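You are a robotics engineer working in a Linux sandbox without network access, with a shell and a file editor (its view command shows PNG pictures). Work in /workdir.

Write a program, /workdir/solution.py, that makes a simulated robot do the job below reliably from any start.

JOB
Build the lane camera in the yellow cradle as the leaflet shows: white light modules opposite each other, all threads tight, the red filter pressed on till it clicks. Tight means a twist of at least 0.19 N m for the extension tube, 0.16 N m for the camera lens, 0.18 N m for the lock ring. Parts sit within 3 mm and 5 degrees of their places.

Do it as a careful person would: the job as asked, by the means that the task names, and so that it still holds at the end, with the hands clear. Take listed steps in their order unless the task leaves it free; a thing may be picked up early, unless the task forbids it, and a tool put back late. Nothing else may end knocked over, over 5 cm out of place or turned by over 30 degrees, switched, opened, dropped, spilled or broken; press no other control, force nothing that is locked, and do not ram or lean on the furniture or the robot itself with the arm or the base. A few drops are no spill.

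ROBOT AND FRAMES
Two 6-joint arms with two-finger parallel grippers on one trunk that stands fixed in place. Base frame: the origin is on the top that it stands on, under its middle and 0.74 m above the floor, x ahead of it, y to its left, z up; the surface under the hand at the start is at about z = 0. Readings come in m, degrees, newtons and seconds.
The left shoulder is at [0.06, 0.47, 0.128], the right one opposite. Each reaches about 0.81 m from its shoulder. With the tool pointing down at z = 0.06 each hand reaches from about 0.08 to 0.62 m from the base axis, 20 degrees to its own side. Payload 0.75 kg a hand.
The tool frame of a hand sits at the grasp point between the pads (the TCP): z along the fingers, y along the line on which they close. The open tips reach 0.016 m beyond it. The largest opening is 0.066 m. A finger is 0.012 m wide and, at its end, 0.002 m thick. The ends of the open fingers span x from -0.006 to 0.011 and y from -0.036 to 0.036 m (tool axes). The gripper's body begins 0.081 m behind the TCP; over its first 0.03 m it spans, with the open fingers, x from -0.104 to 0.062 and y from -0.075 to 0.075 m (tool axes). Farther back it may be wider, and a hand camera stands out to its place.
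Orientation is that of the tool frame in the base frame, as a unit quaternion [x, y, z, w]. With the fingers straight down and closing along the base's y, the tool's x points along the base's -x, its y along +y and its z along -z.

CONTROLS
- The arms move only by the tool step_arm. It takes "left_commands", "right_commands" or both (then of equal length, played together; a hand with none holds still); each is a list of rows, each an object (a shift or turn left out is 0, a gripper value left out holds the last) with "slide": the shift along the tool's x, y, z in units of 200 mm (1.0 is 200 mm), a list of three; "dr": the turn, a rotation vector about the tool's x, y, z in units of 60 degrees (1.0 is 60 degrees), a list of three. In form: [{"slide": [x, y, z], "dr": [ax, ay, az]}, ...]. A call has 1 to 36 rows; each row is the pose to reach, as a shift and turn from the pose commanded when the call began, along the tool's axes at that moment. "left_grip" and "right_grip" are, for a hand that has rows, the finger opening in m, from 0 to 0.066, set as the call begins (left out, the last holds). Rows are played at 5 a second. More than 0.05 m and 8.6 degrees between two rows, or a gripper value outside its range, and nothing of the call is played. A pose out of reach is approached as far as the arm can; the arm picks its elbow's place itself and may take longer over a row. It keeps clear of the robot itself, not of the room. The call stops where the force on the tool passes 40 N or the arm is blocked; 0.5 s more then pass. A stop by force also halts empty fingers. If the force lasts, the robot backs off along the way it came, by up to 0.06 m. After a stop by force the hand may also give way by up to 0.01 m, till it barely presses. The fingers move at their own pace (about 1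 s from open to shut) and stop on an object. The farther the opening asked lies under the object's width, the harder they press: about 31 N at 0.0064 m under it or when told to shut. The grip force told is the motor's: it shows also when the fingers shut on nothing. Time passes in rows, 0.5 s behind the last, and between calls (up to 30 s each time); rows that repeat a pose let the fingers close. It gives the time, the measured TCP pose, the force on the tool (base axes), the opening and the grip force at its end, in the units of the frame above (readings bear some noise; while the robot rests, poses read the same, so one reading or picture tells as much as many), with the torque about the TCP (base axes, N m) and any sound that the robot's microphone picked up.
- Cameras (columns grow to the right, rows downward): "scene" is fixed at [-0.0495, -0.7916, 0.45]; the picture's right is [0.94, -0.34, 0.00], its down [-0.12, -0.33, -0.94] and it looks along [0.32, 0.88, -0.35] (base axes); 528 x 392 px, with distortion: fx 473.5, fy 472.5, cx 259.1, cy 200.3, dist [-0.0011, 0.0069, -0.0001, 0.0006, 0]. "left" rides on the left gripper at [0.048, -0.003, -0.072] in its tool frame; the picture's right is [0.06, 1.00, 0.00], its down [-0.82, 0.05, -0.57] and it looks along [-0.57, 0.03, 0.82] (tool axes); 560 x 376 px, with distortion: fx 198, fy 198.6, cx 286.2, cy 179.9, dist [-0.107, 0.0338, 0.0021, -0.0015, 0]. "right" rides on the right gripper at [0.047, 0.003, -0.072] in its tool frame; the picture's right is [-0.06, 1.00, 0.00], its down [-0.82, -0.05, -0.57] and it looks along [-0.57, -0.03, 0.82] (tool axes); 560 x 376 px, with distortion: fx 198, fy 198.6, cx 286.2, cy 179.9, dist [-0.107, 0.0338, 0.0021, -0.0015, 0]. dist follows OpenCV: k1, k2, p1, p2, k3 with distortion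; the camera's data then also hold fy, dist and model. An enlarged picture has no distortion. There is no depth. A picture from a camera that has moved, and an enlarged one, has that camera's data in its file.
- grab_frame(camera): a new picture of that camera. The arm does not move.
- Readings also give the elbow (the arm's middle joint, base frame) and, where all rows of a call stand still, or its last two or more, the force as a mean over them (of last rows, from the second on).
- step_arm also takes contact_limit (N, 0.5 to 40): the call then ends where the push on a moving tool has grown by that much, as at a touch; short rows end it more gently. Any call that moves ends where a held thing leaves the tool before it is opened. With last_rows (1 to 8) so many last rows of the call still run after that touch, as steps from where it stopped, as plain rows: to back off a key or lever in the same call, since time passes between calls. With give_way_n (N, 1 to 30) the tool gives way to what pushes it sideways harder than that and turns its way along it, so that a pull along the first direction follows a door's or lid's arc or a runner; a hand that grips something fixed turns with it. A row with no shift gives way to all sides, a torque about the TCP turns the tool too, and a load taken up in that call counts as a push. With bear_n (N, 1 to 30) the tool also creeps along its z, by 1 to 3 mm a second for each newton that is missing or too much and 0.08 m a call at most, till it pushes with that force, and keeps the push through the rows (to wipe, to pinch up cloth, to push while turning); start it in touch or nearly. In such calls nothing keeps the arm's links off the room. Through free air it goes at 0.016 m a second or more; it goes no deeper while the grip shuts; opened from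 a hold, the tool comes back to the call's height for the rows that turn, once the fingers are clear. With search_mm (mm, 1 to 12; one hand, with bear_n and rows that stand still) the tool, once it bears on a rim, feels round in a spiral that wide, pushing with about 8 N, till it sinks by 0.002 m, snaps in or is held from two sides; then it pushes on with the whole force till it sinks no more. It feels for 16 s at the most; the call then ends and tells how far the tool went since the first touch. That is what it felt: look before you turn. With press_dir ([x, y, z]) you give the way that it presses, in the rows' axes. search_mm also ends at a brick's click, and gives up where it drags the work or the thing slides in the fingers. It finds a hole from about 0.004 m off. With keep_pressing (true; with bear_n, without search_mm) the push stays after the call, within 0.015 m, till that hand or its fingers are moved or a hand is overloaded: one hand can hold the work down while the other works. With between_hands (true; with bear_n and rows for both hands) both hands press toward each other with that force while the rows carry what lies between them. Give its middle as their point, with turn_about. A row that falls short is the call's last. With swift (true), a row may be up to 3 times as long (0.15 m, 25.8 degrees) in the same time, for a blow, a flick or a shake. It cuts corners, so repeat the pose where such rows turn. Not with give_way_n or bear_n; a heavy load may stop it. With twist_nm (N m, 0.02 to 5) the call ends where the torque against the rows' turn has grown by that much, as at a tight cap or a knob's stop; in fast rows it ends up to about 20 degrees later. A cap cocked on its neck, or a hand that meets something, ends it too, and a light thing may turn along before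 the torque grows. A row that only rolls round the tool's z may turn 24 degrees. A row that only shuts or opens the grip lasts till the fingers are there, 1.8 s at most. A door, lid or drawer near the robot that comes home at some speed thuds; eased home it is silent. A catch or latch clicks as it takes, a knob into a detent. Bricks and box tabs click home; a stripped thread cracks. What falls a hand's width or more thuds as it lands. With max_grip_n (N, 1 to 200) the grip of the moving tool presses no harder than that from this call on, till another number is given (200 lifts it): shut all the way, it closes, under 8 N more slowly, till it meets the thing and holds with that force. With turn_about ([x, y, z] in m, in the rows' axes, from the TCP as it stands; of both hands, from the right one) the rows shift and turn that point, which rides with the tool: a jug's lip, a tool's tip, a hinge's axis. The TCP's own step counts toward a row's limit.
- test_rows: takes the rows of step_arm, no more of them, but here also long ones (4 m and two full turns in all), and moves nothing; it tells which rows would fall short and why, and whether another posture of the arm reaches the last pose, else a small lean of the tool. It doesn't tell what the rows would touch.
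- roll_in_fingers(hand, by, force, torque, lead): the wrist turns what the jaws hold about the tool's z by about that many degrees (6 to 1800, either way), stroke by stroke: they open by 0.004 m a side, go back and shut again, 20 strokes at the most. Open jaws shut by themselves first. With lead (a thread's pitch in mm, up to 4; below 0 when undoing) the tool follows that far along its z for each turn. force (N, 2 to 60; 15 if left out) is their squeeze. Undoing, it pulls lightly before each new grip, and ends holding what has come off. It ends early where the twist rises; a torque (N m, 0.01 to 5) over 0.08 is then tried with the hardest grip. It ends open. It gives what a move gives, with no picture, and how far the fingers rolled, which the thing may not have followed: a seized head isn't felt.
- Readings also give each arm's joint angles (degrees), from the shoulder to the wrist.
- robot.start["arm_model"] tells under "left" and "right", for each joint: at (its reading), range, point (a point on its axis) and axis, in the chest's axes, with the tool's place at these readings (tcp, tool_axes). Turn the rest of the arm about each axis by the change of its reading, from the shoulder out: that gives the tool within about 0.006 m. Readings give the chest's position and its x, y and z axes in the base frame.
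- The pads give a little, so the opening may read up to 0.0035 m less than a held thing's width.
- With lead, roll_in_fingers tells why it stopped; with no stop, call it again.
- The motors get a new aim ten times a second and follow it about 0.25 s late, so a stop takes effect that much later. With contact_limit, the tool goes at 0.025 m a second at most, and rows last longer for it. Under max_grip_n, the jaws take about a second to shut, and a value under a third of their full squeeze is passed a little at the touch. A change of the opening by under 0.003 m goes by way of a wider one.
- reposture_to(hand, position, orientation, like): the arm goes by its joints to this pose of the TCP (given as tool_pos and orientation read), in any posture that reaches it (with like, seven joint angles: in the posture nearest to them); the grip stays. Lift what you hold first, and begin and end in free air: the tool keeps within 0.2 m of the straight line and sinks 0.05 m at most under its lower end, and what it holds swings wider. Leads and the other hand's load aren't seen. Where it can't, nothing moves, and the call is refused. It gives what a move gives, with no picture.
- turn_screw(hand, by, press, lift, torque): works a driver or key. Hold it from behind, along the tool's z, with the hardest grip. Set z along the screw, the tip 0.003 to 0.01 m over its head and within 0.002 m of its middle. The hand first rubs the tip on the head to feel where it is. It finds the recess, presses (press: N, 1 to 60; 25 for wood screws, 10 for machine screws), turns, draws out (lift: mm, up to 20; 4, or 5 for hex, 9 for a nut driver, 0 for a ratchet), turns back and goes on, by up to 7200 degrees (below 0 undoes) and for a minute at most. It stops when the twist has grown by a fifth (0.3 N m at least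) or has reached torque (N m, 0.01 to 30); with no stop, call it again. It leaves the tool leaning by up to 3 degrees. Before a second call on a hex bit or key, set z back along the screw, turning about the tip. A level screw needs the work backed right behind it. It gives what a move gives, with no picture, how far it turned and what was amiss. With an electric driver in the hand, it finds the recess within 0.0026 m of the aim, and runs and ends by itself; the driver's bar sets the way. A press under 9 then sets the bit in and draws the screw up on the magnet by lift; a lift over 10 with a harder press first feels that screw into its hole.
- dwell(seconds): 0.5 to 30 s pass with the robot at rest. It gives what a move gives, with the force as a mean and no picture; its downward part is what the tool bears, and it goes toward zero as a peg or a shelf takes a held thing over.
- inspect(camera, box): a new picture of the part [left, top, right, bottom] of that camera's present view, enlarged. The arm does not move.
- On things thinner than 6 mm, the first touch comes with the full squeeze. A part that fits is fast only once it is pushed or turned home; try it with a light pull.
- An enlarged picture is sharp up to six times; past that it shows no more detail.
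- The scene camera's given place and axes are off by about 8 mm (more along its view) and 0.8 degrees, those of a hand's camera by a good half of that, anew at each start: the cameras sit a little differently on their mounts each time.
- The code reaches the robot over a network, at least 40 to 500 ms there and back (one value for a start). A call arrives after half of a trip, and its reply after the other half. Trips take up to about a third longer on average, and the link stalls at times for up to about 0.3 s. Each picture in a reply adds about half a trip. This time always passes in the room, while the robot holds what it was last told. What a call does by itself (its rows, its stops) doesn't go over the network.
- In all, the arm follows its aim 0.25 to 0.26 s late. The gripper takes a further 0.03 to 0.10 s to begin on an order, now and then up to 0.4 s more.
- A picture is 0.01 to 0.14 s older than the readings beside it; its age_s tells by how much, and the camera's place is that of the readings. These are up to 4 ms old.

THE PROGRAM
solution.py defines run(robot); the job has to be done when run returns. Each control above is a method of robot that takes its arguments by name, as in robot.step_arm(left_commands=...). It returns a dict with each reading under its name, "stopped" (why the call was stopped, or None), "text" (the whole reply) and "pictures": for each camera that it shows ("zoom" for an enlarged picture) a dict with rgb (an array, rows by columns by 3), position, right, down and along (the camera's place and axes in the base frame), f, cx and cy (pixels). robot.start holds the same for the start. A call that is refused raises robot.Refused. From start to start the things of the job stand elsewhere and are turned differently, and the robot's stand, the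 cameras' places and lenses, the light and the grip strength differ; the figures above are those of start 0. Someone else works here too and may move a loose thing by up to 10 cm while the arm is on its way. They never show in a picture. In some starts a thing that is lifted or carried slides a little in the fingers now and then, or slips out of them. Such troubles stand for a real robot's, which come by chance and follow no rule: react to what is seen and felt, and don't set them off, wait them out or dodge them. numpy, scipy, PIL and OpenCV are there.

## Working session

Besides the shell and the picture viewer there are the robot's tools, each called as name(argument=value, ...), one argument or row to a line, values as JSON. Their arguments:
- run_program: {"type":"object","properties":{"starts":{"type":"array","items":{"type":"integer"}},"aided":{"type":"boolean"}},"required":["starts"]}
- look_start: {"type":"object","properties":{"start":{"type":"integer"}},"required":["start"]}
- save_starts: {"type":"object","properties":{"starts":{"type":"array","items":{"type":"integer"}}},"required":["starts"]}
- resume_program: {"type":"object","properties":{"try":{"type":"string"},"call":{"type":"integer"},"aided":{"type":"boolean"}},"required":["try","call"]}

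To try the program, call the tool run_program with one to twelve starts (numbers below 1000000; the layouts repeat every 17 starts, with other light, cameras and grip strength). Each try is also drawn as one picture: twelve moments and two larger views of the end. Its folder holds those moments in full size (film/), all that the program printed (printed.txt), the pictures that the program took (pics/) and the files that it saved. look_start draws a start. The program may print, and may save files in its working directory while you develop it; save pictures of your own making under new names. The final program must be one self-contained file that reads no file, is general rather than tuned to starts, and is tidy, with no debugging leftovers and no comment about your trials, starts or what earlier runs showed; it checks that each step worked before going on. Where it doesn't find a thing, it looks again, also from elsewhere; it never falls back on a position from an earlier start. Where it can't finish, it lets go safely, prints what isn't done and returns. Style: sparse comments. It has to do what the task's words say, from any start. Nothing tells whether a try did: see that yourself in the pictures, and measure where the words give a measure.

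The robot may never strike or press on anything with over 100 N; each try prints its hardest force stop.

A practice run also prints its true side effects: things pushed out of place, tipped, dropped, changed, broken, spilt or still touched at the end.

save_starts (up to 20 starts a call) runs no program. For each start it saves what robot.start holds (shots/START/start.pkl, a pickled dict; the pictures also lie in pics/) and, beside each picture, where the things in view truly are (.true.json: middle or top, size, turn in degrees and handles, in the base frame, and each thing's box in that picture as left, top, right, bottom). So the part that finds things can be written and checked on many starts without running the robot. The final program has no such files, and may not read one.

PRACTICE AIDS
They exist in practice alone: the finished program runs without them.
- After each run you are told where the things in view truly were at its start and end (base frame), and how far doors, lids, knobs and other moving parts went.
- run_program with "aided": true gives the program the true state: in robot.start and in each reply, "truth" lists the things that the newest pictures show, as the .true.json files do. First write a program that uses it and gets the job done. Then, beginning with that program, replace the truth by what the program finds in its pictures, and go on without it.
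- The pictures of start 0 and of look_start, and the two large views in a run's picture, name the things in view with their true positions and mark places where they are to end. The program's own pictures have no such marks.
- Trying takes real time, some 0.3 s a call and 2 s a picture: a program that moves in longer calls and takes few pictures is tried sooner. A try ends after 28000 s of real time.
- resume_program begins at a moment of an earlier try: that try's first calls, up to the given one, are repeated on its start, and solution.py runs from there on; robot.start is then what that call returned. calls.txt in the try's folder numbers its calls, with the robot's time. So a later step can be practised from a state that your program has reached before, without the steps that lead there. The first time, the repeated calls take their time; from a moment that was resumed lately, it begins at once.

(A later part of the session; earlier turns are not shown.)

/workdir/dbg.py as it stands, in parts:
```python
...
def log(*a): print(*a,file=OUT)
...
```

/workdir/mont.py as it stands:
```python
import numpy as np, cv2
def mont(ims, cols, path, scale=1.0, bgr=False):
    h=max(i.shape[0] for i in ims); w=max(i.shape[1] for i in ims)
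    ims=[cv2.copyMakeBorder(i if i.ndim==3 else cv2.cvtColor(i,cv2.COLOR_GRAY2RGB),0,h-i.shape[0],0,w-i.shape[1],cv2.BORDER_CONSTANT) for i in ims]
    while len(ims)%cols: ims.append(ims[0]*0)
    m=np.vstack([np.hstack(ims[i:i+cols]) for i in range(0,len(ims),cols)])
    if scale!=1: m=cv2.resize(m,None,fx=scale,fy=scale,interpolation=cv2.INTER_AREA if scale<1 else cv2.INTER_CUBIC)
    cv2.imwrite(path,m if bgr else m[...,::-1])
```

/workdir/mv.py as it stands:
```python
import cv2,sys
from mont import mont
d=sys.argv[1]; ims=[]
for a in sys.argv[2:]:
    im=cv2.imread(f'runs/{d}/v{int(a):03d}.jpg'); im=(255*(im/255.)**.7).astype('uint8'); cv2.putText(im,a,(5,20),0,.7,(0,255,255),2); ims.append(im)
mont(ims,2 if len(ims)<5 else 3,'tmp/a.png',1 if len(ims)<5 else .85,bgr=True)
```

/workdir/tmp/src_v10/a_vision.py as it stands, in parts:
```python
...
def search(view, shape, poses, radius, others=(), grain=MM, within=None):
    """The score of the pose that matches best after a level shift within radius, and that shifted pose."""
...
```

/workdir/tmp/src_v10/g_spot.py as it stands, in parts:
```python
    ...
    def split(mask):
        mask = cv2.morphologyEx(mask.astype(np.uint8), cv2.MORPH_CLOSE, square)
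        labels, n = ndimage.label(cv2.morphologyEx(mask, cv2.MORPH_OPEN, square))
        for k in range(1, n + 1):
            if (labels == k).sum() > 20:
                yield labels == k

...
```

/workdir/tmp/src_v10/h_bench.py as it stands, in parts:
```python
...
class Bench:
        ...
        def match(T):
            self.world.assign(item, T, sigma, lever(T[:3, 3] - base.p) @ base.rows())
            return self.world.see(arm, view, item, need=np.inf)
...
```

run_program(
  starts=[212,213,214,215,216,218,219,220,221,224,229,230],
  aided=true,
)

```text
start 212: the program ran to its end; ended at 1123 s after 651 calls; force stops 0; side effects: none; picture: runs/025_start212/film.png
truly, at the start (base frame, m): camera body middle [0.437, 0.057, 0.026], turned 21.0 degrees; ring light housing middle [0.153, 0.167, 0.014], turned 54.0 degrees; white light module middle [0.133, -0.164, 0.011], turned 176.0 degrees; red light module middle [0.377, -0.29, 0.011], turned -80.0 degrees; red light module middle [0.233, 0.019, 0.011], turned 161.0 degrees; white light module middle [0.19, 0.06, 0.011], turned 8.0 degrees; red light module middle [0.176, -0.27, 0.011], turned 163.0 degrees; red light module middle [0.096, -0.084, 0.011], turned -24.0 degrees; window cover middle [0.328, -0.075, 0.008], turned -94.0 degrees; extension tube middle [0.439, 0.239, 0.012], turned 130.0 degrees; camera lens middle [0.229, 0.409, 0.044], turned -148.0 degrees; lock ring middle [0.302, 0.211, 0.007], turned -74.0 degrees; red filter middle [0.301, 0.391, 0.009], turned 95.0 degrees; module holder middle [0.3, -0.21, 0.005], turned -90.0 degrees; optics holder middle [0.32, 0.33, 0.005], turned -90.0 degrees; leaflet middle [0.589, 0.08, 0.133], turned -90.0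 degrees
truly, at the end (base frame, m): camera body middle [0.31, 0.08, 0.034], turned 90.0 degrees; ring light housing middle [0.31, 0.08, 0.118], turned 70.0 degrees; white light module middle [0.334, 0.051, 0.119], turned -144.0 degrees; red light module middle [0.296, 0.044, 0.119], turned -69.0 degrees; red light module middle [0.272, 0.074, 0.119], turned -118.0 degrees; white light module middle [0.285, 0.11, 0.119], turned 92.0 degrees; red light module middle [0.347, 0.087, 0.119], turned -98.0 degrees; red light module middle [0.323, 0.117, 0.119], turned -62.0 degrees; window cover middle [0.31, 0.08, 0.14], turned -130.0 degrees; extension tube middle [0.31, 0.08, 0.067], turned -135.0 degrees; camera lens middle [0.31, 0.08, 0.117], turned -126.0 degrees; lock ring middle [0.31, 0.08, 0.154], turned 155.0 degrees; red filter middle [0.31, 0.08, 0.165], turned 126.0 degrees; steel nest pin middle [0.246, -0.386, 0.041], turned -90.0 degrees; steel nest pin middle [0.3, -0.44, 0.041], turned -90.0 degrees; steel nest pin middle [0.3, -0.386, 0.041], turned -90.0 degrees
Trying again: the ring light housing is not where it was
The camera is built.
cpu 66

start 213: the program ran to its end; ended at 971 s after 580 calls; force stops 0; side effects: none; picture: runs/025_start213/film.png
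truly, at the start (base frame, m): camera body middle [0.404, 0.146, 0.026], turned 34.0 degrees; ring light housing middle [0.144, -0.159, 0.014], turned -48.0 degrees; white light module middle [0.221, -0.052, 0.011], turned -130.0 degrees; red light module middle [0.322, 0.08, 0.011], turned -173.0 degrees; red light module middle [0.434, -0.367, 0.011], turned 172.0 degrees; white light module middle [0.162, -0.34, 0.011], turned 90.0 degrees; red light module middle [0.288, -0.155, 0.011], turned -174.0 degrees; red light module middle [0.508, -0.277, 0.011], turned 50.0 degrees; window cover middle [0.413, -0.154, 0.008], turned -87.0 degrees; extension tube middle [0.311, 0.344, 0.012], turned 47.0 degrees; camera lens middle [0.126, 0.0, 0.044], turned -74.0 degrees; lock ring middle [0.408, 0.022, 0.007], turned -171.0 degrees; red filter middle [0.222, 0.057, 0.009], turned -22.0 degrees; optics holder middle [0.32, 0.23, 0.005], turned -90.0 degrees; leaflet middle [0.6, 0.0, 0.133], turned -89.0 degrees; leaflet middle [0.418, 0.655, 0.133], turned -90.0 degrees
truly, at the end (base frame, m): camera body middle [0.31, -0.02, 0.034], turned 0.0 degrees; ring light housing middle [0.311, -0.02, 0.118], turned -63.0 degrees; white light module middle [0.332, 0.012, 0.119], turned -148.0 degrees; red light module middle [0.294, 0.014, 0.119], turned 169.0 degrees; red light module middle [0.328, -0.054, 0.119], turned -86.0 degrees; white light module middle [0.29, -0.052, 0.119], turned 130.0 degrees; red light module middle [0.349, -0.022, 0.119], turned -120.0 degrees; red light module middle [0.272, -0.019, 0.119], turned -44.0 degrees; window cover middle [0.31, -0.02, 0.14], turned -75.0 degrees; extension tube middle [0.31, -0.02, 0.067], turned 39.0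 degrees; camera lens middle [0.31, -0.02, 0.117], turned -54.0 degrees; lock ring middle [0.31, -0.02, 0.154], turned 44.0 degrees; red filter middle [0.31, -0.02, 0.165], turned -141.0 degrees; module holder middle [0.3, -0.31, 0.005], turned -90.0 degrees; steel nest pin middle [0.246, -0.486, 0.041], turned -90.0 degrees; steel nest pin middle [0.3, -0.486, 0.041], turned -90.0 degrees
The camera is built.
cpu 64

start 214: the program ran to its end; ended at 1361 s after 701 calls; force stops 0; side effects: none; picture: runs/025_start214/film.png
truly, at the start (base frame, m): camera body middle [0.247, 0.243, 0.026], turned 45.0 degrees; ring light housing middle [0.119, 0.189, 0.014], turned 66.0 degrees; white light module middle [0.317, -0.114, 0.011], turned -143.0 degrees; red light module middle [0.256, -0.069, 0.011], turned 46.0 degrees; red light module middle [0.445, -0.029, 0.011], turned -118.0 degrees; white light module middle [0.346, -0.316, 0.011], turned 141.0 degrees; red light module middle [0.081, -0.143, 0.011], turned -86.0 degrees; red light module middle [0.251, -0.022, 0.011], turned 103.0 degrees; window cover middle [0.405, 0.19, 0.008], turned 11.0 degrees; extension tube middle [0.394, -0.018, 0.012], turned 67.0 degrees; camera lens middle [0.123, 0.338, 0.044], turned -85.0 degrees; lock ring middle [0.189, 0.06, 0.007], turned 85.0 degrees; red filter middle [0.41, 0.089, 0.009], turned -112.0 degrees; optics holder middle [0.32, 0.33, 0.005], turned -90.0 degrees; leaflet middle [0.589, 0.08, 0.133], turned -90.0 degrees; module holder middle [0.3, -0.21, 0.005], turned -90.0 degrees
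truly, at the end (base frame, m): camera body middle [0.31, 0.08, 0.034], turned 0.0 degrees; ring light housing middle [0.31, 0.08, 0.118], turned 77.0 degrees; white light module middle [0.338, 0.054, 0.119], turned -66.0 degrees; red light module middle [0.318, 0.117, 0.119], turned 20.0 degrees; red light module middle [0.346, 0.091, 0.119], turned 33.0 degrees; white light module middle [0.282, 0.105, 0.119], turned 98.0 degrees; red light module middle [0.273, 0.068, 0.119], turned -53.0 degrees; red light module middle [0.301, 0.042, 0.119], turned 76.0 degrees; window cover middle [0.309, 0.08, 0.14], turned -41.0 degrees; extension tube middle [0.31, 0.08, 0.067], turned -107.0 degrees; camera lens middle [0.31, 0.08, 0.117], turned -49.0 degrees; lock ring middle [0.31, 0.08, 0.154], turned 149.0 degrees; red filter middle [0.31, 0.08, 0.165], turned -113.0 degrees; steel nest pin middle [0.246, -0.386, 0.041], turned -90.0 degrees; steel nest pin middle [0.3, -0.44, 0.041], turned -90.0 degrees; steel nest pin middle [0.3, -0.386, 0.041], turned -90.0 degrees
Trying again: the camera lens has shifted in the fingers
The camera is built.
cpu 70

start 215: the program ran to its end; ended at 1098 s after 613 calls; force stops 0; side effects: none; picture: runs/025_start215/film.png
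truly, at the start (base frame, m): camera body middle [0.427, 0.33, 0.026], turned -176.0 degrees; ring light housing middle [0.143, -0.052, 0.014], turned -33.0 degrees; white light module middle [0.379, -0.015, 0.011], turned -163.0 degrees; red light module middle [0.351, -0.386, 0.011], turned 135.0 degrees; white light module middle [0.405, 0.058, 0.011], turned -174.0 degrees; red light module middle [0.453, -0.324, 0.011], turned 21.0 degrees; red light module middle [0.072, -0.163, 0.011], turned 98.0 degrees; window cover middle [0.39, -0.176, 0.008], turned -162.0 degrees; extension tube middle [0.295, 0.125, 0.012], turned 138.0 degrees; camera lens middle [0.105, 0.112, 0.044], turned 127.0 degrees; lock ring middle [0.35, 0.35, 0.007], turned -73.0 degrees; red filter middle [0.508, 0.23, 0.009], turned -64.0 degrees; optics holder middle [0.32, 0.23, 0.005], turned -90.0 degrees; module holder middle [0.3, -0.31, 0.005], turned -90.0 degrees; leaflet middle [0.591, -0.03, 0.133], turned -88.0 degrees
truly, at the end (base frame, m): camera body middle [0.31, -0.02, 0.034], turned 179.0 degrees; ring light housing middle [0.31, -0.02, 0.118], turned -55.0 degrees; white light module middle [0.294, -0.054, 0.119], turned -83.0 degrees; red light module middle [0.332, -0.051, 0.119], turned -34.0 degrees; red light module middle [0.348, -0.016, 0.119], turned 96.0 degrees; white light module middle [0.326, 0.015, 0.119], turned 72.0 degrees; red light module middle [0.288, 0.012, 0.119], turned 147.0 degrees; red light module middle [0.272, -0.023, 0.119], turned 12.0 degrees; window cover middle [0.31, -0.02, 0.14], turned -156.0 degrees; extension tube middle [0.31, -0.02, 0.067], turned 143.0 degrees; camera lens middle [0.31, -0.02, 0.117], turned 82.0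 degrees; lock ring middle [0.31, -0.02, 0.154], turned -155.0 degrees; red filter middle [0.31, -0.02, 0.165], turned -125.0 degrees; steel nest pin middle [0.246, -0.486, 0.041], turned -90.0 degrees; steel nest pin middle [0.3, -0.486, 0.041], turned -90.0 degrees; brass datum pin middle [0.354, -0.486, 0.041], turned -90.0 degrees
The camera is built.
cpu 59

start 216: the program ran to its end; ended at 1014 s after 624 calls; force stops 0; side effects: none; picture: runs/025_start216/film.png
truly, at the start (base frame, m): camera body middle [0.161, 0.093, 0.026], turned 1.0 degrees; ring light housing middle [0.14, -0.034, 0.014], turned 122.0 degrees; white light module middle [0.491, -0.307, 0.011], turned -44.0 degrees; red light module middle [0.276, -0.174, 0.011], turned -154.0 degrees; red light module middle [0.429, -0.21, 0.011], turned -29.0 degrees; red light module middle [0.291, -0.111, 0.011], turned 56.0 degrees; red light module middle [0.203, -0.198, 0.011], turned 67.0 degrees; window cover middle [0.391, -0.098, 0.008], turned 91.0 degrees; extension tube middle [0.076, 0.128, 0.012], turned 91.0 degrees; camera lens middle [0.367, 0.154, 0.044], turned -55.0 degrees; lock ring middle [0.304, 0.402, 0.007], turned 85.0 degrees; red filter middle [0.28, -0.064, 0.009], turned -6.0 degrees; optics holder middle [0.32, 0.28, 0.005], turned -90.0 degrees; module holder middle [0.3, -0.26, 0.005], turned -90.0 degrees; leaflet middle [0.589, 0.058, 0.133], turned -93.0 degrees; steel nest pin middle [0.3, -0.436, 0.041], turned -90.0 degrees
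truly, at the end (base frame, m): camera body middle [0.31, 0.03, 0.034], turned -90.0 degrees; ring light housing middle [0.31, 0.031, 0.118], turned 119.0 degrees; white light module middle [0.29, -0.002, 0.119], turned 1.0 degrees; red light module middle [0.328, -0.002, 0.119], turned -93.0 degrees; red light module middle [0.291, 0.065, 0.119], turned 136.0 degrees; white light module middle [0.329, 0.064, 0.119], turned -88.0 degrees; red light module middle [0.348, 0.03, 0.119], turned 161.0 degrees; red light module middle [0.272, 0.031, 0.119], turned 8.0 degrees; window cover middle [0.31, 0.03, 0.14], turned 117.0 degrees; extension tube middle [0.31, 0.03, 0.067], turned 111.0 degrees; camera lens middle [0.31, 0.03, 0.117], turned -65.0 degrees; lock ring middle [0.31, 0.03, 0.154], turned -5.0 degrees; red filter middle [0.31, 0.03, 0.165], turned 40.0 degrees; steel nest pin middle [0.246, -0.436, 0.041], turned -90.0 degrees; steel nest pin middle [0.3, -0.436, 0.041], turned -90.0 degrees; steel nest pin middle [0.3, -0.49, 0.041], turned -90.0 degrees
Trying again: the camera body is not where it was
The camera is built.
cpu 65

start 218: the program ran to its end; ended at 1345 s after 701 calls; force stops 0; side effects: none; picture: runs/025_start218/film.png
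truly, at the start (base frame, m): camera body middle [0.111, 0.001, 0.026], turned 35.0 degrees; ring light housing middle [0.229, -0.152, 0.014], turned -100.0 degrees; white light module middle [0.248, 0.001, 0.011], turned -89.0 degrees; red light module middle [0.394, -0.392, 0.011], turned -146.0 degrees; red light module middle [0.419, 0.078, 0.011], turned 78.0 degrees; white light module middle [0.202, 0.071, 0.011], turned 105.0 degrees; red light module middle [0.081, -0.269, 0.011], turned 175.0 degrees; red light module middle [0.324, -0.417, 0.011], turned -62.0 degrees; window cover middle [0.37, -0.174, 0.008], turned 97.0 degrees; extension tube middle [0.109, 0.161, 0.012], turned -53.0 degrees; camera lens middle [0.495, 0.226, 0.02], turned -117.0 degrees; lock ring middle [0.277, 0.092, 0.007], turned -162.0 degrees; red filter middle [0.59, 0.19, 0.009], turned 8.0 degrees; module holder middle [0.3, -0.31, 0.005], turned -90.0 degrees; leaflet middle [0.561, -0.102, 0.133], turned -90.0 degrees; optics holder middle [0.283, 0.229, 0.005], turned -58.0 degrees
truly, at the end (base frame, m): camera body middle [0.31, -0.02, 0.034], turned 180.0 degrees; ring light housing middle [0.31, -0.021, 0.118], turned -104.0 degrees; white light module middle [0.301, -0.058, 0.119], turned -133.0 degrees; red light module middle [0.338, -0.047, 0.119], turned -39.0 degrees; red light module middle [0.282, 0.006, 0.119], turned -147.0 degrees; white light module middle [0.32, 0.016, 0.119], turned 92.0 degrees; red light module middle [0.273, -0.031, 0.119], turned 102.0 degrees; red light module middle [0.348, -0.01, 0.119], turned -92.0 degrees; window cover middle [0.31, -0.02, 0.14], turned 109.0 degrees; extension tube middle [0.31, -0.02, 0.067], turned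 -32.0 degrees; camera lens middle [0.31, -0.02, 0.117], turned 136.0 degrees; lock ring middle [0.31, -0.02, 0.154], turned 171.0 degrees; red filter middle [0.31, -0.02, 0.165], turned -65.0 degrees; steel nest pin middle [0.246, -0.486, 0.041], turned -90.0 degrees; steel nest pin middle [0.3, -0.486, 0.041], turned -90.0 degrees; brass datum pin middle [0.354, -0.486, 0.041], turned -90.0 degrees
Trying again: the camera body is not where it was
The camera is built.
cpu 70

start 219: the program ran to its end; ended at 1069 s after 680 calls; force stops 0; side effects: none; picture: runs/025_start219/film.png
truly, at the start (base frame, m): camera body middle [0.2, -0.033, 0.026], turned 72.0 degrees; ring light housing middle [0.146, -0.152, 0.014], turned 10.0 degrees; white light module middle [0.121, -0.282, 0.011], turned 42.0 degrees; red light module middle [0.201, 0.046, 0.011], turned -79.0 degrees; red light module middle [0.196, -0.327, 0.011], turned -31.0 degrees; white light module middle [0.497, -0.212, 0.011], turned -88.0 degrees; red light module middle [0.24, -0.129, 0.011], turned 74.0 degrees; red light module middle [0.422, -0.397, 0.011], turned 17.0 degrees; window cover middle [0.387, -0.108, 0.008], turned -64.0 degrees; extension tube middle [0.112, 0.197, 0.012], turned 60.0 degrees; camera lens middle [0.437, 0.197, 0.02], turned -116.0 degrees; lock ring middle [0.286, 0.171, 0.007], turned -122.0 degrees; red filter middle [0.37, 0.196, 0.009], turned 61.0 degrees; optics holder middle [0.334, 0.316, 0.005], turned -79.0 degrees; module holder middle [0.3, -0.26, 0.005], turned -90.0 degrees; leaflet middle [0.585, 0.066, 0.133], turned -87.0 degrees
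truly, at the end (base frame, m): camera body middle [0.31, 0.03, 0.034], turned 89.0 degrees; ring light housing middle [0.31, 0.03, 0.118], turned 22.0 degrees; white light module middle [0.305, -0.008, 0.119], turned 49.0 degrees; red light module middle [0.28, 0.053, 0.119], turned -72.0 degrees; red light module middle [0.275, 0.015, 0.119], turned -81.0 degrees; white light module middle [0.315, 0.068, 0.119], turned -21.0 degrees; red light module middle [0.341, 0.007, 0.119], turned -174.0 degrees; red light module middle [0.346, 0.044, 0.119], turned 26.0 degrees; window cover middle [0.31, 0.03, 0.14], turned 9.0 degrees; extension tube middle [0.31, 0.03, 0.067], turned 80.0 degrees; camera lens middle [0.31, 0.03, 0.117], turned -67.0 degrees; lock ring middle [0.31, 0.03, 0.154], turned 138.0 degrees; red filter middle [0.31, 0.03, 0.165], turned 46.0 degrees; steel nest pin middle [0.246, -0.436, 0.041], turned -90.0 degrees; steel nest pin middle [0.3, -0.436, 0.041], turned -90.0 degrees; module holder middle [0.3, -0.26, 0.005], turned -90.0 degrees
Trying again: the camera lens is not where it was
The camera is built.
cpu 65

start 220: the program ran to its end; ended at 1369 s after 763 calls; force stops 0; side effects: none; picture: runs/025_start220/film.png
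truly, at the start (base frame, m): camera body middle [0.14, -0.074, 0.026], turned -173.0 degrees; ring light housing middle [0.255, -0.118, 0.014], turned -93.0 degrees; white light module middle [0.42, -0.371, 0.011], turned 54.0 degrees; red light module middle [0.268, -0.364, 0.011], turned 70.0 degrees; red light module middle [0.444, -0.209, 0.011], turned 3.0 degrees; white light module middle [0.097, -0.238, 0.011], turned -112.0 degrees; red light module middle [0.15, -0.143, 0.011], turned -94.0 degrees; red light module middle [0.502, -0.214, 0.011], turned 91.0 degrees; window cover middle [0.391, -0.099, 0.008], turned -102.0 degrees; extension tube middle [0.189, 0.041, 0.012], turned 107.0 degrees; camera lens middle [0.45, 0.313, 0.019], turned 102.0 degrees; lock ring middle [0.417, 0.027, 0.007], turned -84.0 degrees; red filter middle [0.233, 0.199, 0.009], turned 138.0 degrees; leaflet middle [0.58, 0.093, 0.133], turned -90.0 degrees; module holder middle [0.3, -0.26, 0.005], turned -90.0 degrees; brass datum pin middle [0.354, -0.436, 0.041], turned -90.0 degrees
truly, at the end (base frame, m): camera body middle [0.31, 0.03, 0.034], turned 179.0 degrees; ring light housing middle [0.31, 0.03, 0.118], turned -67.0 degrees; white light module middle [0.333, 0.061, 0.119], turned -50.0 degrees; red light module middle [0.295, 0.065, 0.119], turned -41.0 degrees; red light module middle [0.272, 0.035, 0.119], turned -19.0 degrees; white light module middle [0.287, 0.0, 0.119], turned -134.0 degrees; red light module middle [0.325, -0.005, 0.119], turned -56.0 degrees; red light module middle [0.349, 0.025, 0.119], turned -140.0 degrees; window cover middle [0.31, 0.03, 0.14], turned -69.0 degrees; extension tube middle [0.31, 0.03, 0.067], turned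 127.0 degrees; camera lens middle [0.31, 0.03, 0.117], turned -131.0 degrees; lock ring middle [0.31, 0.03, 0.154], turned -124.0 degrees; red filter middle [0.31, 0.03, 0.165], turned 108.0 degrees; steel nest pin middle [0.246, -0.436, 0.041], turned -90.0 degrees; steel nest pin middle [0.3, -0.436, 0.041], turned -90.0 degrees; steel nest pin middle [0.3, -0.49, 0.041], turned -90.0 degrees
Trying again: the lock ring has slipped in the fingers
The camera is built.
cpu 73

start 221: the program ran to its end; ended at 1245 s after 645 calls; force stops 0; side effects: none; picture: runs/025_start221/film.png
truly, at the start (base frame, m): camera body middle [0.483, 0.349, 0.026], turned 133.0 degrees; ring light housing middle [0.165, 0.059, 0.014], turned 48.0 degrees; white light module middle [0.242, -0.155, 0.011], turned 133.0 degrees; red light module middle [0.349, -0.285, 0.015], turned 12.0 degrees; red light module middle [0.496, -0.248, 0.011], turned -52.0 degrees; white light module middle [0.427, -0.252, 0.011], turned 177.0 degrees; red light module middle [0.146, -0.22, 0.011], turned 122.0 degrees; red light module middle [0.466, -0.293, 0.011], turned -37.0 degrees; window cover middle [0.364, -0.118, 0.008], turned -109.0 degrees; extension tube middle [0.276, 0.399, 0.012], turned -90.0 degrees; camera lens middle [0.414, 0.134, 0.044], turned 90.0 degrees; lock ring middle [0.138, 0.306, 0.007], turned -162.0 degrees; red filter middle [0.368, 0.388, 0.009], turned -73.0 degrees; optics holder middle [0.32, 0.28, 0.005], turned -90.0 degrees; leaflet middle [0.584, 0.04, 0.133], turned -91.0 degrees; module holder middle [0.3, -0.26, 0.005], turned -90.0 degrees
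truly, at the end (base frame, m): camera body middle [0.31, 0.03, 0.034], turned -1.0 degrees; ring light housing middle [0.31, 0.03, 0.118], turned 60.0 degrees; white light module middle [0.291, -0.003, 0.119], turned 132.0 degrees; red light module middle [0.348, 0.03, 0.119], turned -147.0 degrees; red light module middle [0.291, 0.063, 0.119], turned 35.0 degrees; white light module middle [0.329, 0.063, 0.119], turned 141.0 degrees; red light module middle [0.272, 0.03, 0.119], turned 48.0 degrees; red light module middle [0.329, -0.003, 0.119], turned 52.0 degrees; window cover middle [0.31, 0.03, 0.14], turned -20.0 degrees; extension tube middle [0.31, 0.03, 0.067], turned -131.0 degrees; camera lens middle [0.31, 0.03, 0.117], turned 96.0 degrees; lock ring middle [0.31, 0.03, 0.154], turned 170.0 degrees; red filter middle [0.31, 0.03, 0.165], turned -104.0 degrees; steel nest pin middle [0.246, -0.436, 0.041], turned -90.0 degrees; steel nest pin middle [0.3, -0.436, 0.041], turned -90.0 degrees; steel nest pin middle [0.3, -0.49, 0.041], turned -90.0 degrees
The camera is built.
cpu 59

start 224: the program ran to its end; ended at 1264 s after 646 calls; force stops 0; side effects: none; picture: runs/025_start224/film.png
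truly, at the start (base frame, m): camera body middle [0.258, 0.193, 0.026], turned 5.0 degrees; ring light housing middle [0.197, -0.05, 0.014], turned -92.0 degrees; white light module middle [0.132, -0.221, 0.011], turned 133.0 degrees; red light module middle [0.403, -0.167, 0.011], turned 83.0 degrees; white light module middle [0.095, -0.09, 0.011], turned -47.0 degrees; red light module middle [0.12, 0.057, 0.011], turned 165.0 degrees; red light module middle [0.375, 0.089, 0.011], turned 147.0 degrees; window cover middle [0.335, -0.068, 0.008], turned -87.0 degrees; extension tube middle [0.148, 0.158, 0.012], turned -98.0 degrees; camera lens middle [0.242, 0.372, 0.024], turned -141.0 degrees; red filter middle [0.264, 0.262, 0.009], turned -169.0 degrees; steel nest pin middle [0.304, -0.494, 0.041], turned -90.0 degrees; brass datum pin middle [0.304, -0.386, 0.041], turned -90.0 degrees; steel nest pin middle [0.25, -0.494, 0.041], turned -90.0 degrees; steel nest pin middle [0.25, -0.44, 0.041], turned -90.0 degrees; pin holder middle [0.25, -0.44, 0.009], turned -90.0 degrees
truly, at the end (base frame, m): camera body middle [0.26, 0.08, 0.034], turned 0.0 degrees; ring light housing middle [0.259, 0.08, 0.118], turned -77.0 degrees; white light module middle [0.251, 0.117, 0.119], turned 144.0 degrees; red light module middle [0.287, 0.106, 0.119], turned 60.0 degrees; red light module middle [0.231, 0.054, 0.119], turned -38.0 degrees; white light module middle [0.268, 0.042, 0.119], turned -47.0 degrees; red light module middle [0.296, 0.068, 0.119], turned -16.0 degrees; red light module middle [0.223, 0.091, 0.119], turned 175.0 degrees; window cover middle [0.26, 0.08, 0.14], turned -43.0 degrees; extension tube middle [0.26, 0.08, 0.067], turned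 -63.0 degrees; camera lens middle [0.26, 0.08, 0.117], turned -54.0 degrees; lock ring middle [0.26, 0.08, 0.154], turned 148.0 degrees; red filter middle [0.26, 0.08, 0.165], turned -168.0 degrees; steel nest pin middle [0.196, -0.386, 0.041], turned -90.0 degrees; steel nest pin middle [0.25, -0.386, 0.041], turned -90.0 degrees; steel nest pin middle [0.25, -0.44, 0.041], turned -90.0 degrees
The camera is built.
cpu 64

start 229: the program ran to its end; ended at 2226 s after 1068 calls; force stops 0; side effects: none; picture: runs/025_start229/film.png
truly, at the start (base frame, m): camera body middle [0.437, 0.057, 0.026], turned 21.0 degrees; ring light housing middle [0.153, 0.167, 0.014], turned 54.0 degrees; white light module middle [0.133, -0.164, 0.011], turned 176.0 degrees; red light module middle [0.377, -0.29, 0.011], turned -80.0 degrees; red light module middle [0.233, 0.019, 0.011], turned 161.0 degrees; white light module middle [0.19, 0.06, 0.011], turned 8.0 degrees; red light module middle [0.176, -0.27, 0.011], turned 163.0 degrees; red light module middle [0.096, -0.084, 0.011], turned -24.0 degrees; window cover middle [0.328, -0.075, 0.008], turned -94.0 degrees; extension tube middle [0.439, 0.239, 0.012], turned 130.0 degrees; camera lens middle [0.229, 0.409, 0.044], turned -148.0 degrees; lock ring middle [0.302, 0.211, 0.007], turned -74.0 degrees; red filter middle [0.301, 0.391, 0.009], turned 95.0 degrees; optics holder middle [0.32, 0.33, 0.005], turned -90.0 degrees; leaflet middle [0.589, 0.08, 0.133], turned -90.0 degrees; module holder middle [0.3, -0.21, 0.005], turned -90.0 degrees
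truly, at the end (base frame, m): camera body middle [0.31, 0.08, 0.034], turned 90.0 degrees; ring light housing middle [0.31, 0.081, 0.118], turned 70.0 degrees; white light module middle [0.335, 0.051, 0.119], turned -145.0 degrees; red light module middle [0.297, 0.044, 0.119], turned -69.0 degrees; red light module middle [0.27, 0.073, 0.125], turned -90.0 degrees; white light module middle [0.285, 0.11, 0.119], turned 92.0 degrees; red light module middle [0.348, 0.087, 0.119], turned -97.0 degrees; window cover middle [0.328, -0.075, 0.008], turned -94.0 degrees; extension tube middle [0.31, 0.08, 0.067], turned -133.0 degrees; camera lens middle [0.31, 0.08, 0.117], turned -141.0 degrees; lock ring middle [0.302, 0.211, 0.007], turned -74.0 degrees; red filter middle [0.301, 0.391, 0.009], turned 95.0 degrees; steel nest pin middle [0.246, -0.386, 0.041], turned -90.0 degrees; steel nest pin middle [0.3, -0.44, 0.041], turned -90.0 degrees; steel nest pin middle [0.3, -0.386, 0.041], turned -90.0 degrees; steel nest pin middle [0.246, -0.494, 0.041], turned -90.0 degrees
Trying again: the red light module sits askew
Trying again: the red light module is not where it was
Trying again: no red light module is to be seen
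Trying again: no red light module is to be seen
Trying again: no red light module is to be seen
Trying again: no red light module is to be seen
Trying again: no red light module is to be seen
Trying again: no red light module is to be seen
Giving up: repeated tries have failed. Not fitted: red light module, window cover, lock ring, red filter
cpu 140

start 230: the program ran to its end; ended at 984 s after 650 calls; force stops 0; side effects: none; picture: runs/025_start230/film.png
truly, at the start (base frame, m): camera body middle [0.404, 0.146, 0.026], turned 34.0 degrees; ring light housing middle [0.144, -0.159, 0.014], turned -48.0 degrees; white light module middle [0.221, -0.052, 0.011], turned -130.0 degrees; red light module middle [0.322, 0.08, 0.011], turned -173.0 degrees; red light module middle [0.434, -0.367, 0.011], turned 172.0 degrees; red light module middle [0.288, -0.155, 0.011], turned -174.0 degrees; red light module middle [0.508, -0.277, 0.011], turned 50.0 degrees; window cover middle [0.413, -0.155, 0.008], turned -87.0 degrees; extension tube middle [0.311, 0.344, 0.012], turned 47.0 degrees; camera lens middle [0.126, 0.0, 0.044], turned -75.0 degrees; lock ring middle [0.408, 0.022, 0.007], turned -171.0 degrees; red filter middle [0.222, 0.057, 0.009], turned -22.0 degrees; optics holder middle [0.32, 0.23, 0.005], turned -90.0 degrees; leaflet middle [0.6, -0.001, 0.133], turned -89.0 degrees; module holder middle [0.3, -0.31, 0.005], turned -90.0 degrees
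truly, at the end (base frame, m): camera body middle [0.31, -0.02, 0.034], turned 0.0 degrees; ring light housing middle [0.309, -0.02, 0.118], turned -67.0 degrees; white light module middle [0.332, 0.011, 0.119], turned -167.0 degrees; red light module middle [0.294, 0.015, 0.119], turned -165.0 degrees; red light module middle [0.324, -0.055, 0.119], turned -110.0 degrees; white light module middle [0.286, -0.051, 0.119], turned 127.0 degrees; red light module middle [0.271, -0.015, 0.119], turned -123.0 degrees; red light module middle [0.347, -0.024, 0.119], turned -43.0 degrees; window cover middle [0.309, -0.02, 0.14], turned -76.0 degrees; extension tube middle [0.31, -0.02, 0.067], turned 37.0 degrees; camera lens middle [0.31, -0.02, 0.117], turned -55.0 degrees; lock ring middle [0.31, -0.02, 0.154], turned 73.0 degrees; red filter middle [0.31, -0.02, 0.165], turned -141.0 degrees; module holder middle [0.3, -0.31, 0.005], turned -90.0 degrees; steel nest pin middle [0.246, -0.486, 0.041], turned -90.0 degrees; steel nest pin middle [0.3, -0.486, 0.041], turned -90.0 degrees
The camera is built.
cpu 62
```

```bash
cd /workdir; n=$(grep -n "sits askew" runs/025_start229/log.txt | head -1 | cut -d: -f1); sed -n "$((n-40)),$((n+50))p" runs/025_start229/log.txt | cut -c1-210
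```

```text
  look 149 l red 0.96 [ 0.5  1.1 -0.  -0.5  0.1]  TRUE [0.163, -0.039] z0.0 yaw160 tilt0
    settle x1 [ 1.5  1.   0.3  0.2 -0.5  0.1]
  look 150 l red 0.97 [ 0.  -0.6  0.2 -0.2 -0. ]  TRUE [0.163, -0.039] z0.0 yaw160 tilt0
    settle x1 [ 0.2 -1.4  0.3  0.   0.1 -0.4]
  look 151 l red 0.96 [ 0.2  0.6 -0.  -0.1 -0. ]  TRUE [0.163, -0.039] z0.0 yaw160 tilt0
    settle x4 [-0.3  0.1  0.9 -0.1  0.2 -0.2]
    c511 t=987 {'max_grip_n': 200, 'left_grip': 0.0} F=[0.4, -0.4, 6.6] Tz=0.04 w=0.0185 g=32.9 j6=2.1  
  look 152 l red 0.97 [-0.1  0.2  0.6 -0.2 -0.1]  TRUE [0.162, -0.037] z0.011 yaw160 tilt1
t=988 c513 INSERT left  2
  look 153 l cradle 0.93; housing 0.81; lens 0.75; red 0.91 
  look 154 l red 0.96 [-0.2  0.   0.2  0.1  0.1]; housing 0.91 [ 0.  0. -0.  0.  0.]; cradle 0.95; lens 0.71  TRUE [0.273, 0.075] z0.143 yaw-116 tilt1
    settle x2 [-0.8 -0.2 -0.6 -0.2 -0.  -0.5]
  look 155 l red 0.95 [-0.   0.   0.1  0.1  0. ]; housing 0.85 [-0.1  0.  -0.  -0.   0. ]; cradle 0.95; lens 0.79  TRUE [0.274, 0.074] z0.124 yaw-116 tilt1
    settle x2 [-0.5 -1.   0.5  0.1  0.1  0. ]
  look 156 l red 0.94 [-0.  -0.   0.   0.  -0.1]; housing 0.84 [-0.  0. -0. -0. -0.]; cradle 0.95; lens 0.81  TRUE [0.273, 0.075] z0.118 yaw-117 tilt1
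    settle x5 [-0.4  1.3 -0.  -0.1 -0.   0.2]
    misfit [ 1.3 11.7  0.1]
    c528 t=1015 {'contact_limit': 5} F=[0.2, 1.0, 1.2] Tz=-0.01 w=0.0185 g=32.9 j6=67.6 stopped in row 4 (left hand): the force on the tool changed by as much 
    misfit [2.2 9.2 0.1]
    c529 t=1017 {'contact_limit': 5} F=[-0.6, 1.0, 0.9] Tz=-0.02 w=0.0185 g=32.8 j6=67.6 stopped in row 8 (left hand): the force on the tool changed by as much 
    misfit [2.9 8.6 0.3]
  look 157 l red 0.94 [-0.3  0.   0.2 -0.1 -0.4]; housing 0.66 [-0.1  0.  -0.   0.   0. ]; cradle 0.94; lens 0.79  TRUE [0.272, 0.072] z0.116 yaw-117 tilt1
    misfit [2.6 8.7 0.1]
    misfit [2.6 8.7 0.1]
  look 158 l red 0.95 [ 0.3 -0.  -0.1  0.1  0.5]; housing 0.82 [-0.1  0.1 -0.  -0.  -0. ]; cradle 0.95; lens 0.81  TRUE [0.272, 0.073] z0.125 yaw-117 tilt1
    settle x4 [ 1.2  0.9  3.2 -0.3 -0.4  0.3]
  look 159 l red 0.43 [ 0.  0. -0. -0. -0.]; housing 0.88 [ 0.  0. -0. -0.  0.]; cradle 0.93; lens 0.89  TRUE [0.274, 0.073] z0.11 yaw-107 tilt41
    settle x5 [ 1.8  0.3 -1.1  0.5  0.1  0.5]
    misfit [ 1.8 12.8  0.5]
    c543 t=1039 {'contact_limit': 5} F=[-1.3, 1.8, 1.1] Tz=-0.04 w=0.0184 g=33.0 j6=67.4 stopped in row 6 (left hand): the force on the tool changed by as much 
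    misfit [2.9 4.9 0.4]
    c544 t=1041 {'contact_limit': 5} F=[-1.1, 1.2, 1.0] Tz=-0.01 w=0.0184 g=32.8 j6=67.3 stopped in row 4 (left hand): the force on the tool changed by as much 
    misfit [3.  4.8 0.4]
    c545 t=1043 {'contact_limit': 5} F=[0.0, 1.9, 1.2] Tz=0.02 w=0.0184 g=33.0 j6=67.4 stopped in row 4 (left hand): the force on the tool changed by as much 
    misfit [3.  4.8 0.4]
  look 160 l red 0.78 [ 0.7  0.   1.   0.2 -4.8]; housing 0.74 [ 0.1  0.   0.  -0.   0. ]; cradle 0.92; lens 0.88  TRUE [0.273, 0.074] z0.109 yaw-106 tilt45
    misfit [3.6 4.2 4.5]
t=1047 c548 CHECK_SEAT left red[269.3  68.2 113.4] 2
  look 161 l red 0.53 [-8.7 -1.6 -1.1  2.3 -1.8]; housing 0.69 [-0.1  0.   0.   0.   0. ]; cradle 0.95; lens 0.74  TRUE [0.27, 0.073] z0.107 yaw-90 tilt64
    misfit [ 8.8 -1.1  2.8]
!!!! check_seat Retry('the red light module sits askew')
t=1047 c550 FIT_PART red
    misfit [ 8.8 -1.1  2.8]
t=1047 c550 PICK red[264.2  67.  108.1] left cost0.7 [0. 0. 0.]
  look 162 l red 0.53 [ 0.1 -0.2  0.2 -0.3 -0.1]; cradle 0.93; housing 0.70  TRUE [0.27, 0.073] z0.107 yaw-90 tilt64
  look 163 l red 0.54 [-0.  -0.2  0.4 -0.3 -0. ]; cradle 0.94; housing 0.68  TRUE [0.27, 0.073] z0.107 yaw-90 tilt64
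!!!! pick Retry('the red light module is not where it was')
t=1052 c554 SEEK_ON_STACK red[264.2  66.6 108.7]
t=1057 c558 SEEK red[264.2  66.6 108.7]
  look 164 l cradle 0.94; housing 0.67; lens 0.54 
  look 166 l cradle 0.89; housing 0.68; lens 0.57 
  look 167 l housing 0.66; lens 0.54 
  look 168 l cradle 0.90; housing 0.69; lens 0.57 
   id 169 at [ 21.  -10.5] 189: housing 0.17 up=1.0
  look 170 l cradle 0.82; housing 0.71; lens 0.49 
  look 171 l cradle 0.82; housing 0.67; lens 0.47; body 0.54 
   id 172 at [ 218.3 -530.9] 45: white 0.17 up=1.0
  look 173 l housing 0.72; lens 0.47 
  look 174 l cradle 0.82; housing 0.67 
  look 175 l cradle 0.94; housing 0.91 
  look 177 r cradle 0.75; housing 0.68; lens 0.43 
   id 178 at [ 8.  25.5] 186: optics holder 0.13 up=1.0
  look 179 r cradle 0.84; housing 0.65; lens 0.36; body 0.64 
  look 180 r housing 0.57 
   id 181 at [ 306.1 -381.3] 190: optics holder 0.48 up=1.0
  look 182 r  
   id 183 at [ 267.7 -414.5] 244: optics holder 0.27 up=1.0
  look 184 r cradle 0.83; housing 0.74; body 0.52 
   id 185 at [ 212.1 -425.1] 167: tube 0.26 up=1.0
  look 186 r  
   id 187 at [ 329.2 -363.3] 117: tube 0.28 up=1.0
   id 188 at [ 342.4 -520.7] 102: cover 0.09 up=1.0
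  look 193 r cradle 0.75; housing 0.67; lens 0.49; body 0.54 
   id 194 at [ 238.3 -419.8] 190: module holder 0.30 up=1.0
   id 195 at [13.5  6.5] 164: module holder 0.20 up=1.0
  look 196 r cradle 0.86; housing 0.68; lens 0.51; body 0.55 
  look 197 r  
   id 201 at [ 359.3 -550. ] 16: white 0.20 up=1.0
  look 203 r  
   id 204 at [ 231.6 -407.1] 171: cover 0.12 up=1.0
  look 205 r  
   id 206 at [ 294.3 -448.9] 256: optics holder 0.20 up=1.0
  look 207 r cradle 0.87; housing 0.58; lens 0.50; body 0.51 
  look 209 l cradle 0.83; housing 0.61; lens 0.59; body 0.79 
   id 210 at [14.  -7.6] 161: white 0.15 up=1.0
  look 211 l cradle 0.93; housing 0.71; lens 0.60 
   id 212 at [512.5 532.4] 21: white 0.07 up=1.0
  look 213 l cradle 0.92; housing 0.80; body 0.46 
  look 214 l cradle 0.87; housing 0.87; body 0.60 
  look 215 l  
  look 216 l housing 0.72; lens 0.43 
```

```bash
cd /workdir; python3 - <<'E'
import re,glob
for f in sorted(glob.glob('runs/025_*/log.txt')):
    L=open(f).read().split('\n'); out=[]; last=[]
    for l in L:
        m=re.search(r"twist_nm': ([\d.]+).*Tz=(-?[\d.]+)",l)
        if m and float(m[1])>.15: last.append(f"{abs(float(m[2])):.2f}"+('' if 'stopped' in l else 'n'))
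        if l.startswith('TURNED'): out.append(l[7:]+':'+'/'.join(last)); last=[]
    clicks=[re.search(r"bear_n': (\d+)",l)[1]+('C' if 'click' in l or 'snap' in l else '') for l in L if 'bear_n' in l]
    print(f[9:17],' | '.join(out),clicks,'crack' in ' '.join(L), sum('thud' in l for l in L))
E
```

```text
start212 1084:0.02/0.02 | 1074:0.01/0.07 | 1123:0.01n/0.04n/0.02/0.05 [] False 0
start213 1081:0.01/0.01 | 1069:0.00/0.08 | 1148:0.01/0.09 [] False 0
start214 1079:0.02/0.02 | 1075:0.02/0.07 | 1396:0.00/0.04 [] False 0
start215 1076:0.01/0.00 | 1079:0.04/0.04 | 1101:0.01/0.01 [] False 0
start216 1077:0.00/0.02 | 1074:0.04/0.04 | 1097:0.02/0.05 [] False 0
start218 1075:0.00/0.02 | 1074:0.01/0.02 | 1101:0.03/0.08 [] False 0
start219 1072:0.02/0.02 | 1079:0.01/0.03 | 1149:0.03/0.09 [] False 0
start220 1075:0.02/0.01 | 1073:0.04/0.02 | 1153:0.09/0.09 [] False 0
start221 1088:0.04n/0.00/0.04 | 1075:0.01/0.06 | 1164:0.01/0.09 ['6C'] False 0
start224 1079:0.03/0.06 | 1074:0.02/0.02 | 1096:0.01/0.06 [] False 0
start229 1083:0.00/0.03 | 1076:0.00/0.05 [] False 0
start230 1081:0.04/0.03 | 1064:0.00/0.09 | 1167:0.06/0.10 [] False 0
```

```bash
cd /workdir; python3 mv.py 025_start229 156 157 158 159 160 161; grep -h -c "click\|snap" runs/025_*/log.txt | tr '\n' ' '; grep -h "click\|snap" runs/025_start21[23]/log.txt | cut -c1-260; sed -n '/SCREW.*ring/,/TURNED/p' runs/025_start214/log.txt | grep twist | cut -c1-150
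```

```text
1 1 1 1 1 1 1 1 1 1 0 1     c646 t=1115 {'contact_limit': 5} F=[-0.1, 0.6, 0.3] Tz=-0.05 w=0.03 g=32.8 j6=-3.7 stopped in row 12 (left hand): the force on the tool changed by as muc ['heard: snap']
    c575 t=963 {'contact_limit': 5} F=[-0.2, 0.7, 1.1] Tz=0.0 w=0.0302 g=32.7 j6=-1.1 stopped in row 13 (right hand): the force on the tool changed by as mu ['heard: snap']
    c637 t=1208 {'twist_nm': 0.08} F=[-1.6, 3.7, -0.8] Tz=0.06 w=0.0424 g=12.3 j6=-151.1  
    c641 t=1223 {'twist_nm': 0.08} F=[0.3, -0.6, -0.2] Tz=0.05 w=0.0421 g=12.7 j6=-151.1  
    c645 t=1239 {'twist_nm': 0.08} F=[0.8, -0.4, 0.4] Tz=0.03 w=0.0424 g=12.9 j6=-150.9  
    c649 t=1256 {'twist_nm': 0.08} F=[-0.8, 1.7, -0.2] Tz=0.03 w=0.042 g=16.1 j6=-150.8  
    c655 t=1274 {'twist_nm': 0.08} F=[-1.3, 3.2, -0.4] Tz=0.04 w=0.0459 g=16.1 j6=-151.3  
    c661 t=1287 {'twist_nm': 0.08} F=[-1.1, 0.5, -1.0] Tz=-0.17 w=0.042 g=12.4 j6=119.0 stopped in row 4 (left hand): the torque grew by the amount as
    c666 t=1301 {'twist_nm': 0.27} F=[-1.5, 0.5, -1.2] Tz=0.0 w=0.0418 g=33.1 j6=101.0 stopped in row 12 (left hand): the torque grew by the amount as
    c669 t=1306 {'twist_nm': 0.27} F=[0.9, -0.6, -0.4] Tz=-0.04 w=0.0414 g=32.8 j6=99.0 stopped in row 4 (left hand): the torque grew by the amount as
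```

View /workdir/tmp/a.png

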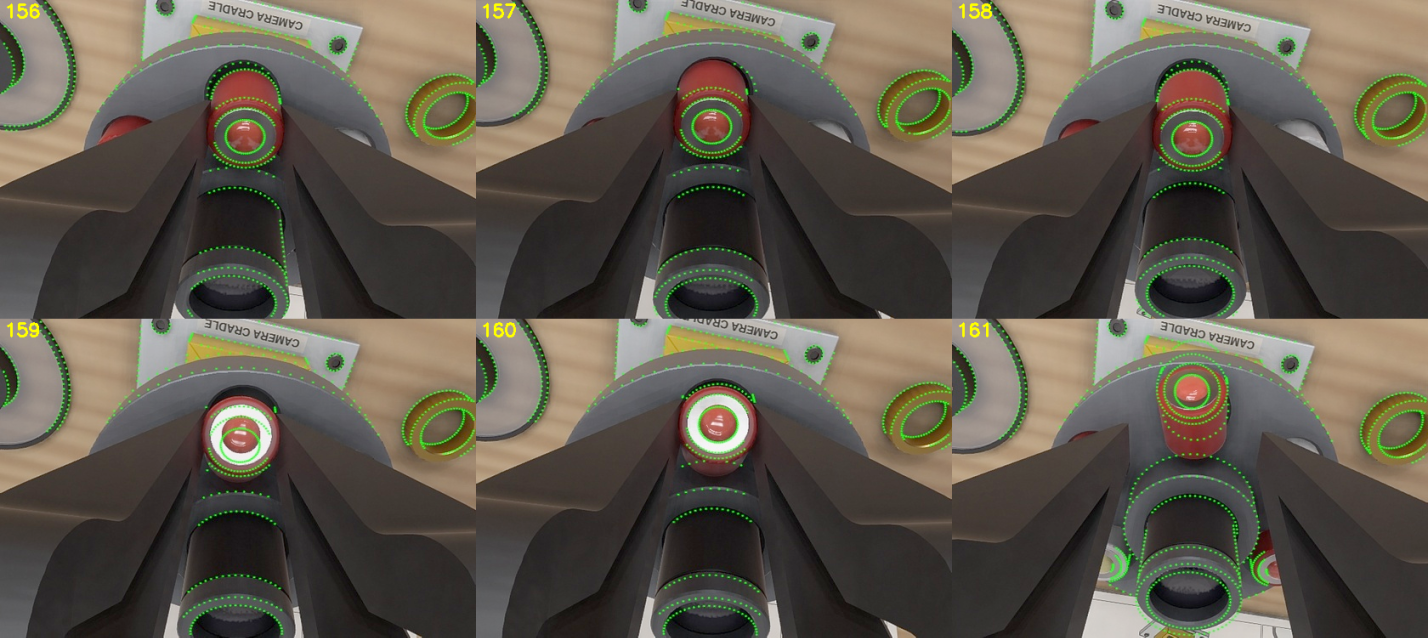

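```bash
cd /workdir; python3 - <<'E'
import re,glob,numpy as np,collections
rows=[]; 
for f in sorted(glob.glob('runs/02[05]_*/log.txt')+glob.glob('runs/019_*/log.txt')):
    L=open(f).read().split('\n'); ins=False; st=[]; tries=0; per=[]
    for l in L:
        if re.search(r' c\d+ [A-Z_]+',l) and l.startswith('t='):
            ins='INSERT' in l; k=0
        m=re.match(r'\s+settle x(\d+) \[(.*)\]',l)
        if m and ins: v=np.array(m[2].split(),float); st.append((int(m[1]),*v[:3])); k+=1
    st=np.array(st)
    if len(st): print(f[5:17],len(st),'plays',st[:,0].mean().round(1),'x5+',(st[:,0]>=5).sum(),'xy',np.hypot(st[:,1],st[:,2]).mean().round(2),'low>2',st[st[:,3]>2,3],'high',(st[:,3]<-2).sum())
E
```

```text
019_start17/ 45 plays 1.9 x5+ 4 xy 1.02 low>2 [2.3 5.4 6.6 8.9 8.8 2.2 4.4 8.2 8.2 7.6] high 2
019_start19/ 41 plays 1.9 x5+ 6 xy 0.89 low>2 [5.4 4.2] high 6
019_start20/ 41 plays 1.4 x5+ 0 xy 0.74 low>2 [6.7] high 3
019_start21/ 41 plays 2.1 x5+ 6 xy 1.36 low>2 [6.  5.5] high 5
019_start23/ 49 plays 2.4 x5+ 11 xy 0.96 low>2 [2.1] high 2
019_start24/ 47 plays 2.1 x5+ 8 xy 1.1 low>2 [7.1 5.8 6.6 7.  6.9 7.  5.4 4.7] high 3
019_start28/ 49 plays 2.1 x5+ 8 xy 1.16 low>2 [3.3 7.5 7.8 6.1 4.4 6.2 6.6] high 2
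019_start29/ 58 plays 1.9 x5+ 8 xy 0.78 low>2 [2.6 8.3 7.7 7.9 4.4 6.8 7.8] high 2
019_start31/ 44 plays 2.0 x5+ 6 xy 1.36 low>2 [ 7.6  7.1 10.7  3.1  6.4  3.8  9.   5.1  7.8  7.4] high 1
019_start32/ 6 plays 1.8 x5+ 1 xy 1.88 low>2 [2.7] high 0
019_start33/ 39 plays 1.5 x5+ 2 xy 0.93 low>2 [5.1 6.6 7.  9.7 8.1 7.3 7.3] high 2
019_start47/ 29 plays 1.9 x5+ 3 xy 1.0 low>2 [6.4 7.1 8.8] high 1
020_start18/ 39 plays 2.5 x5+ 9 xy 1.22 low>2 [3.3 2.7 2.1 3.1] high 2
020_start22/ 39 plays 2.0 x5+ 5 xy 0.8 low>2 [2.6] high 2
020_start25/ 39 plays 1.4 x5+ 0 xy 0.52 low>2 [] high 1
020_start26/ 39 plays 1.4 x5+ 1 xy 0.69 low>2 [] high 1
020_start27/ 39 plays 1.8 x5+ 3 xy 0.85 low>2 [] high 1
020_start32/ 41 plays 2.5 x5+ 10 xy 1.14 low>2 [2.4] high 4
020_start37/ 39 plays 2.1 x5+ 7 xy 0.93 low>2 [] high 1
020_start47/ 20 plays 1.6 x5+ 2 xy 0.8 low>2 [] high 0
025_start212 39 plays 1.5 x5+ 1 xy 0.46 low>2 [] high 2
025_start213 39 plays 1.6 x5+ 2 xy 0.75 low>2 [] high 0
025_start214 39 plays 1.9 x5+ 4 xy 0.84 low>2 [] high 2
025_start215 39 plays 2.0 x5+ 4 xy 0.9 low>2 [2.8] high 3
025_start216 39 plays 1.3 x5+ 0 xy 0.51 low>2 [] high 0
025_start218 39 plays 1.9 x5+ 3 xy 0.84 low>2 [3.  2.9 2.3] high 0
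025_start219 41 plays 1.6 x5+ 0 xy 0.72 low>2 [] high 0
025_start220 43 plays 1.9 x5+ 4 xy 0.83 low>2 [2.2] high 0
025_start221 41 plays 2.0 x5+ 4 xy 0.68 low>2 [2.1] high 0
025_start224 39 plays 1.9 x5+ 4 xy 0.89 low>2 [] high 2
025_start229 32 plays 2.5 x5+ 6 xy 1.14 low>2 [2.7 2.1 3.2] high 3
025_start230 39 plays 2.3 x5+ 7 xy 1.17 low>2 [2.1 2.1 2.1 2.1] high 2
```

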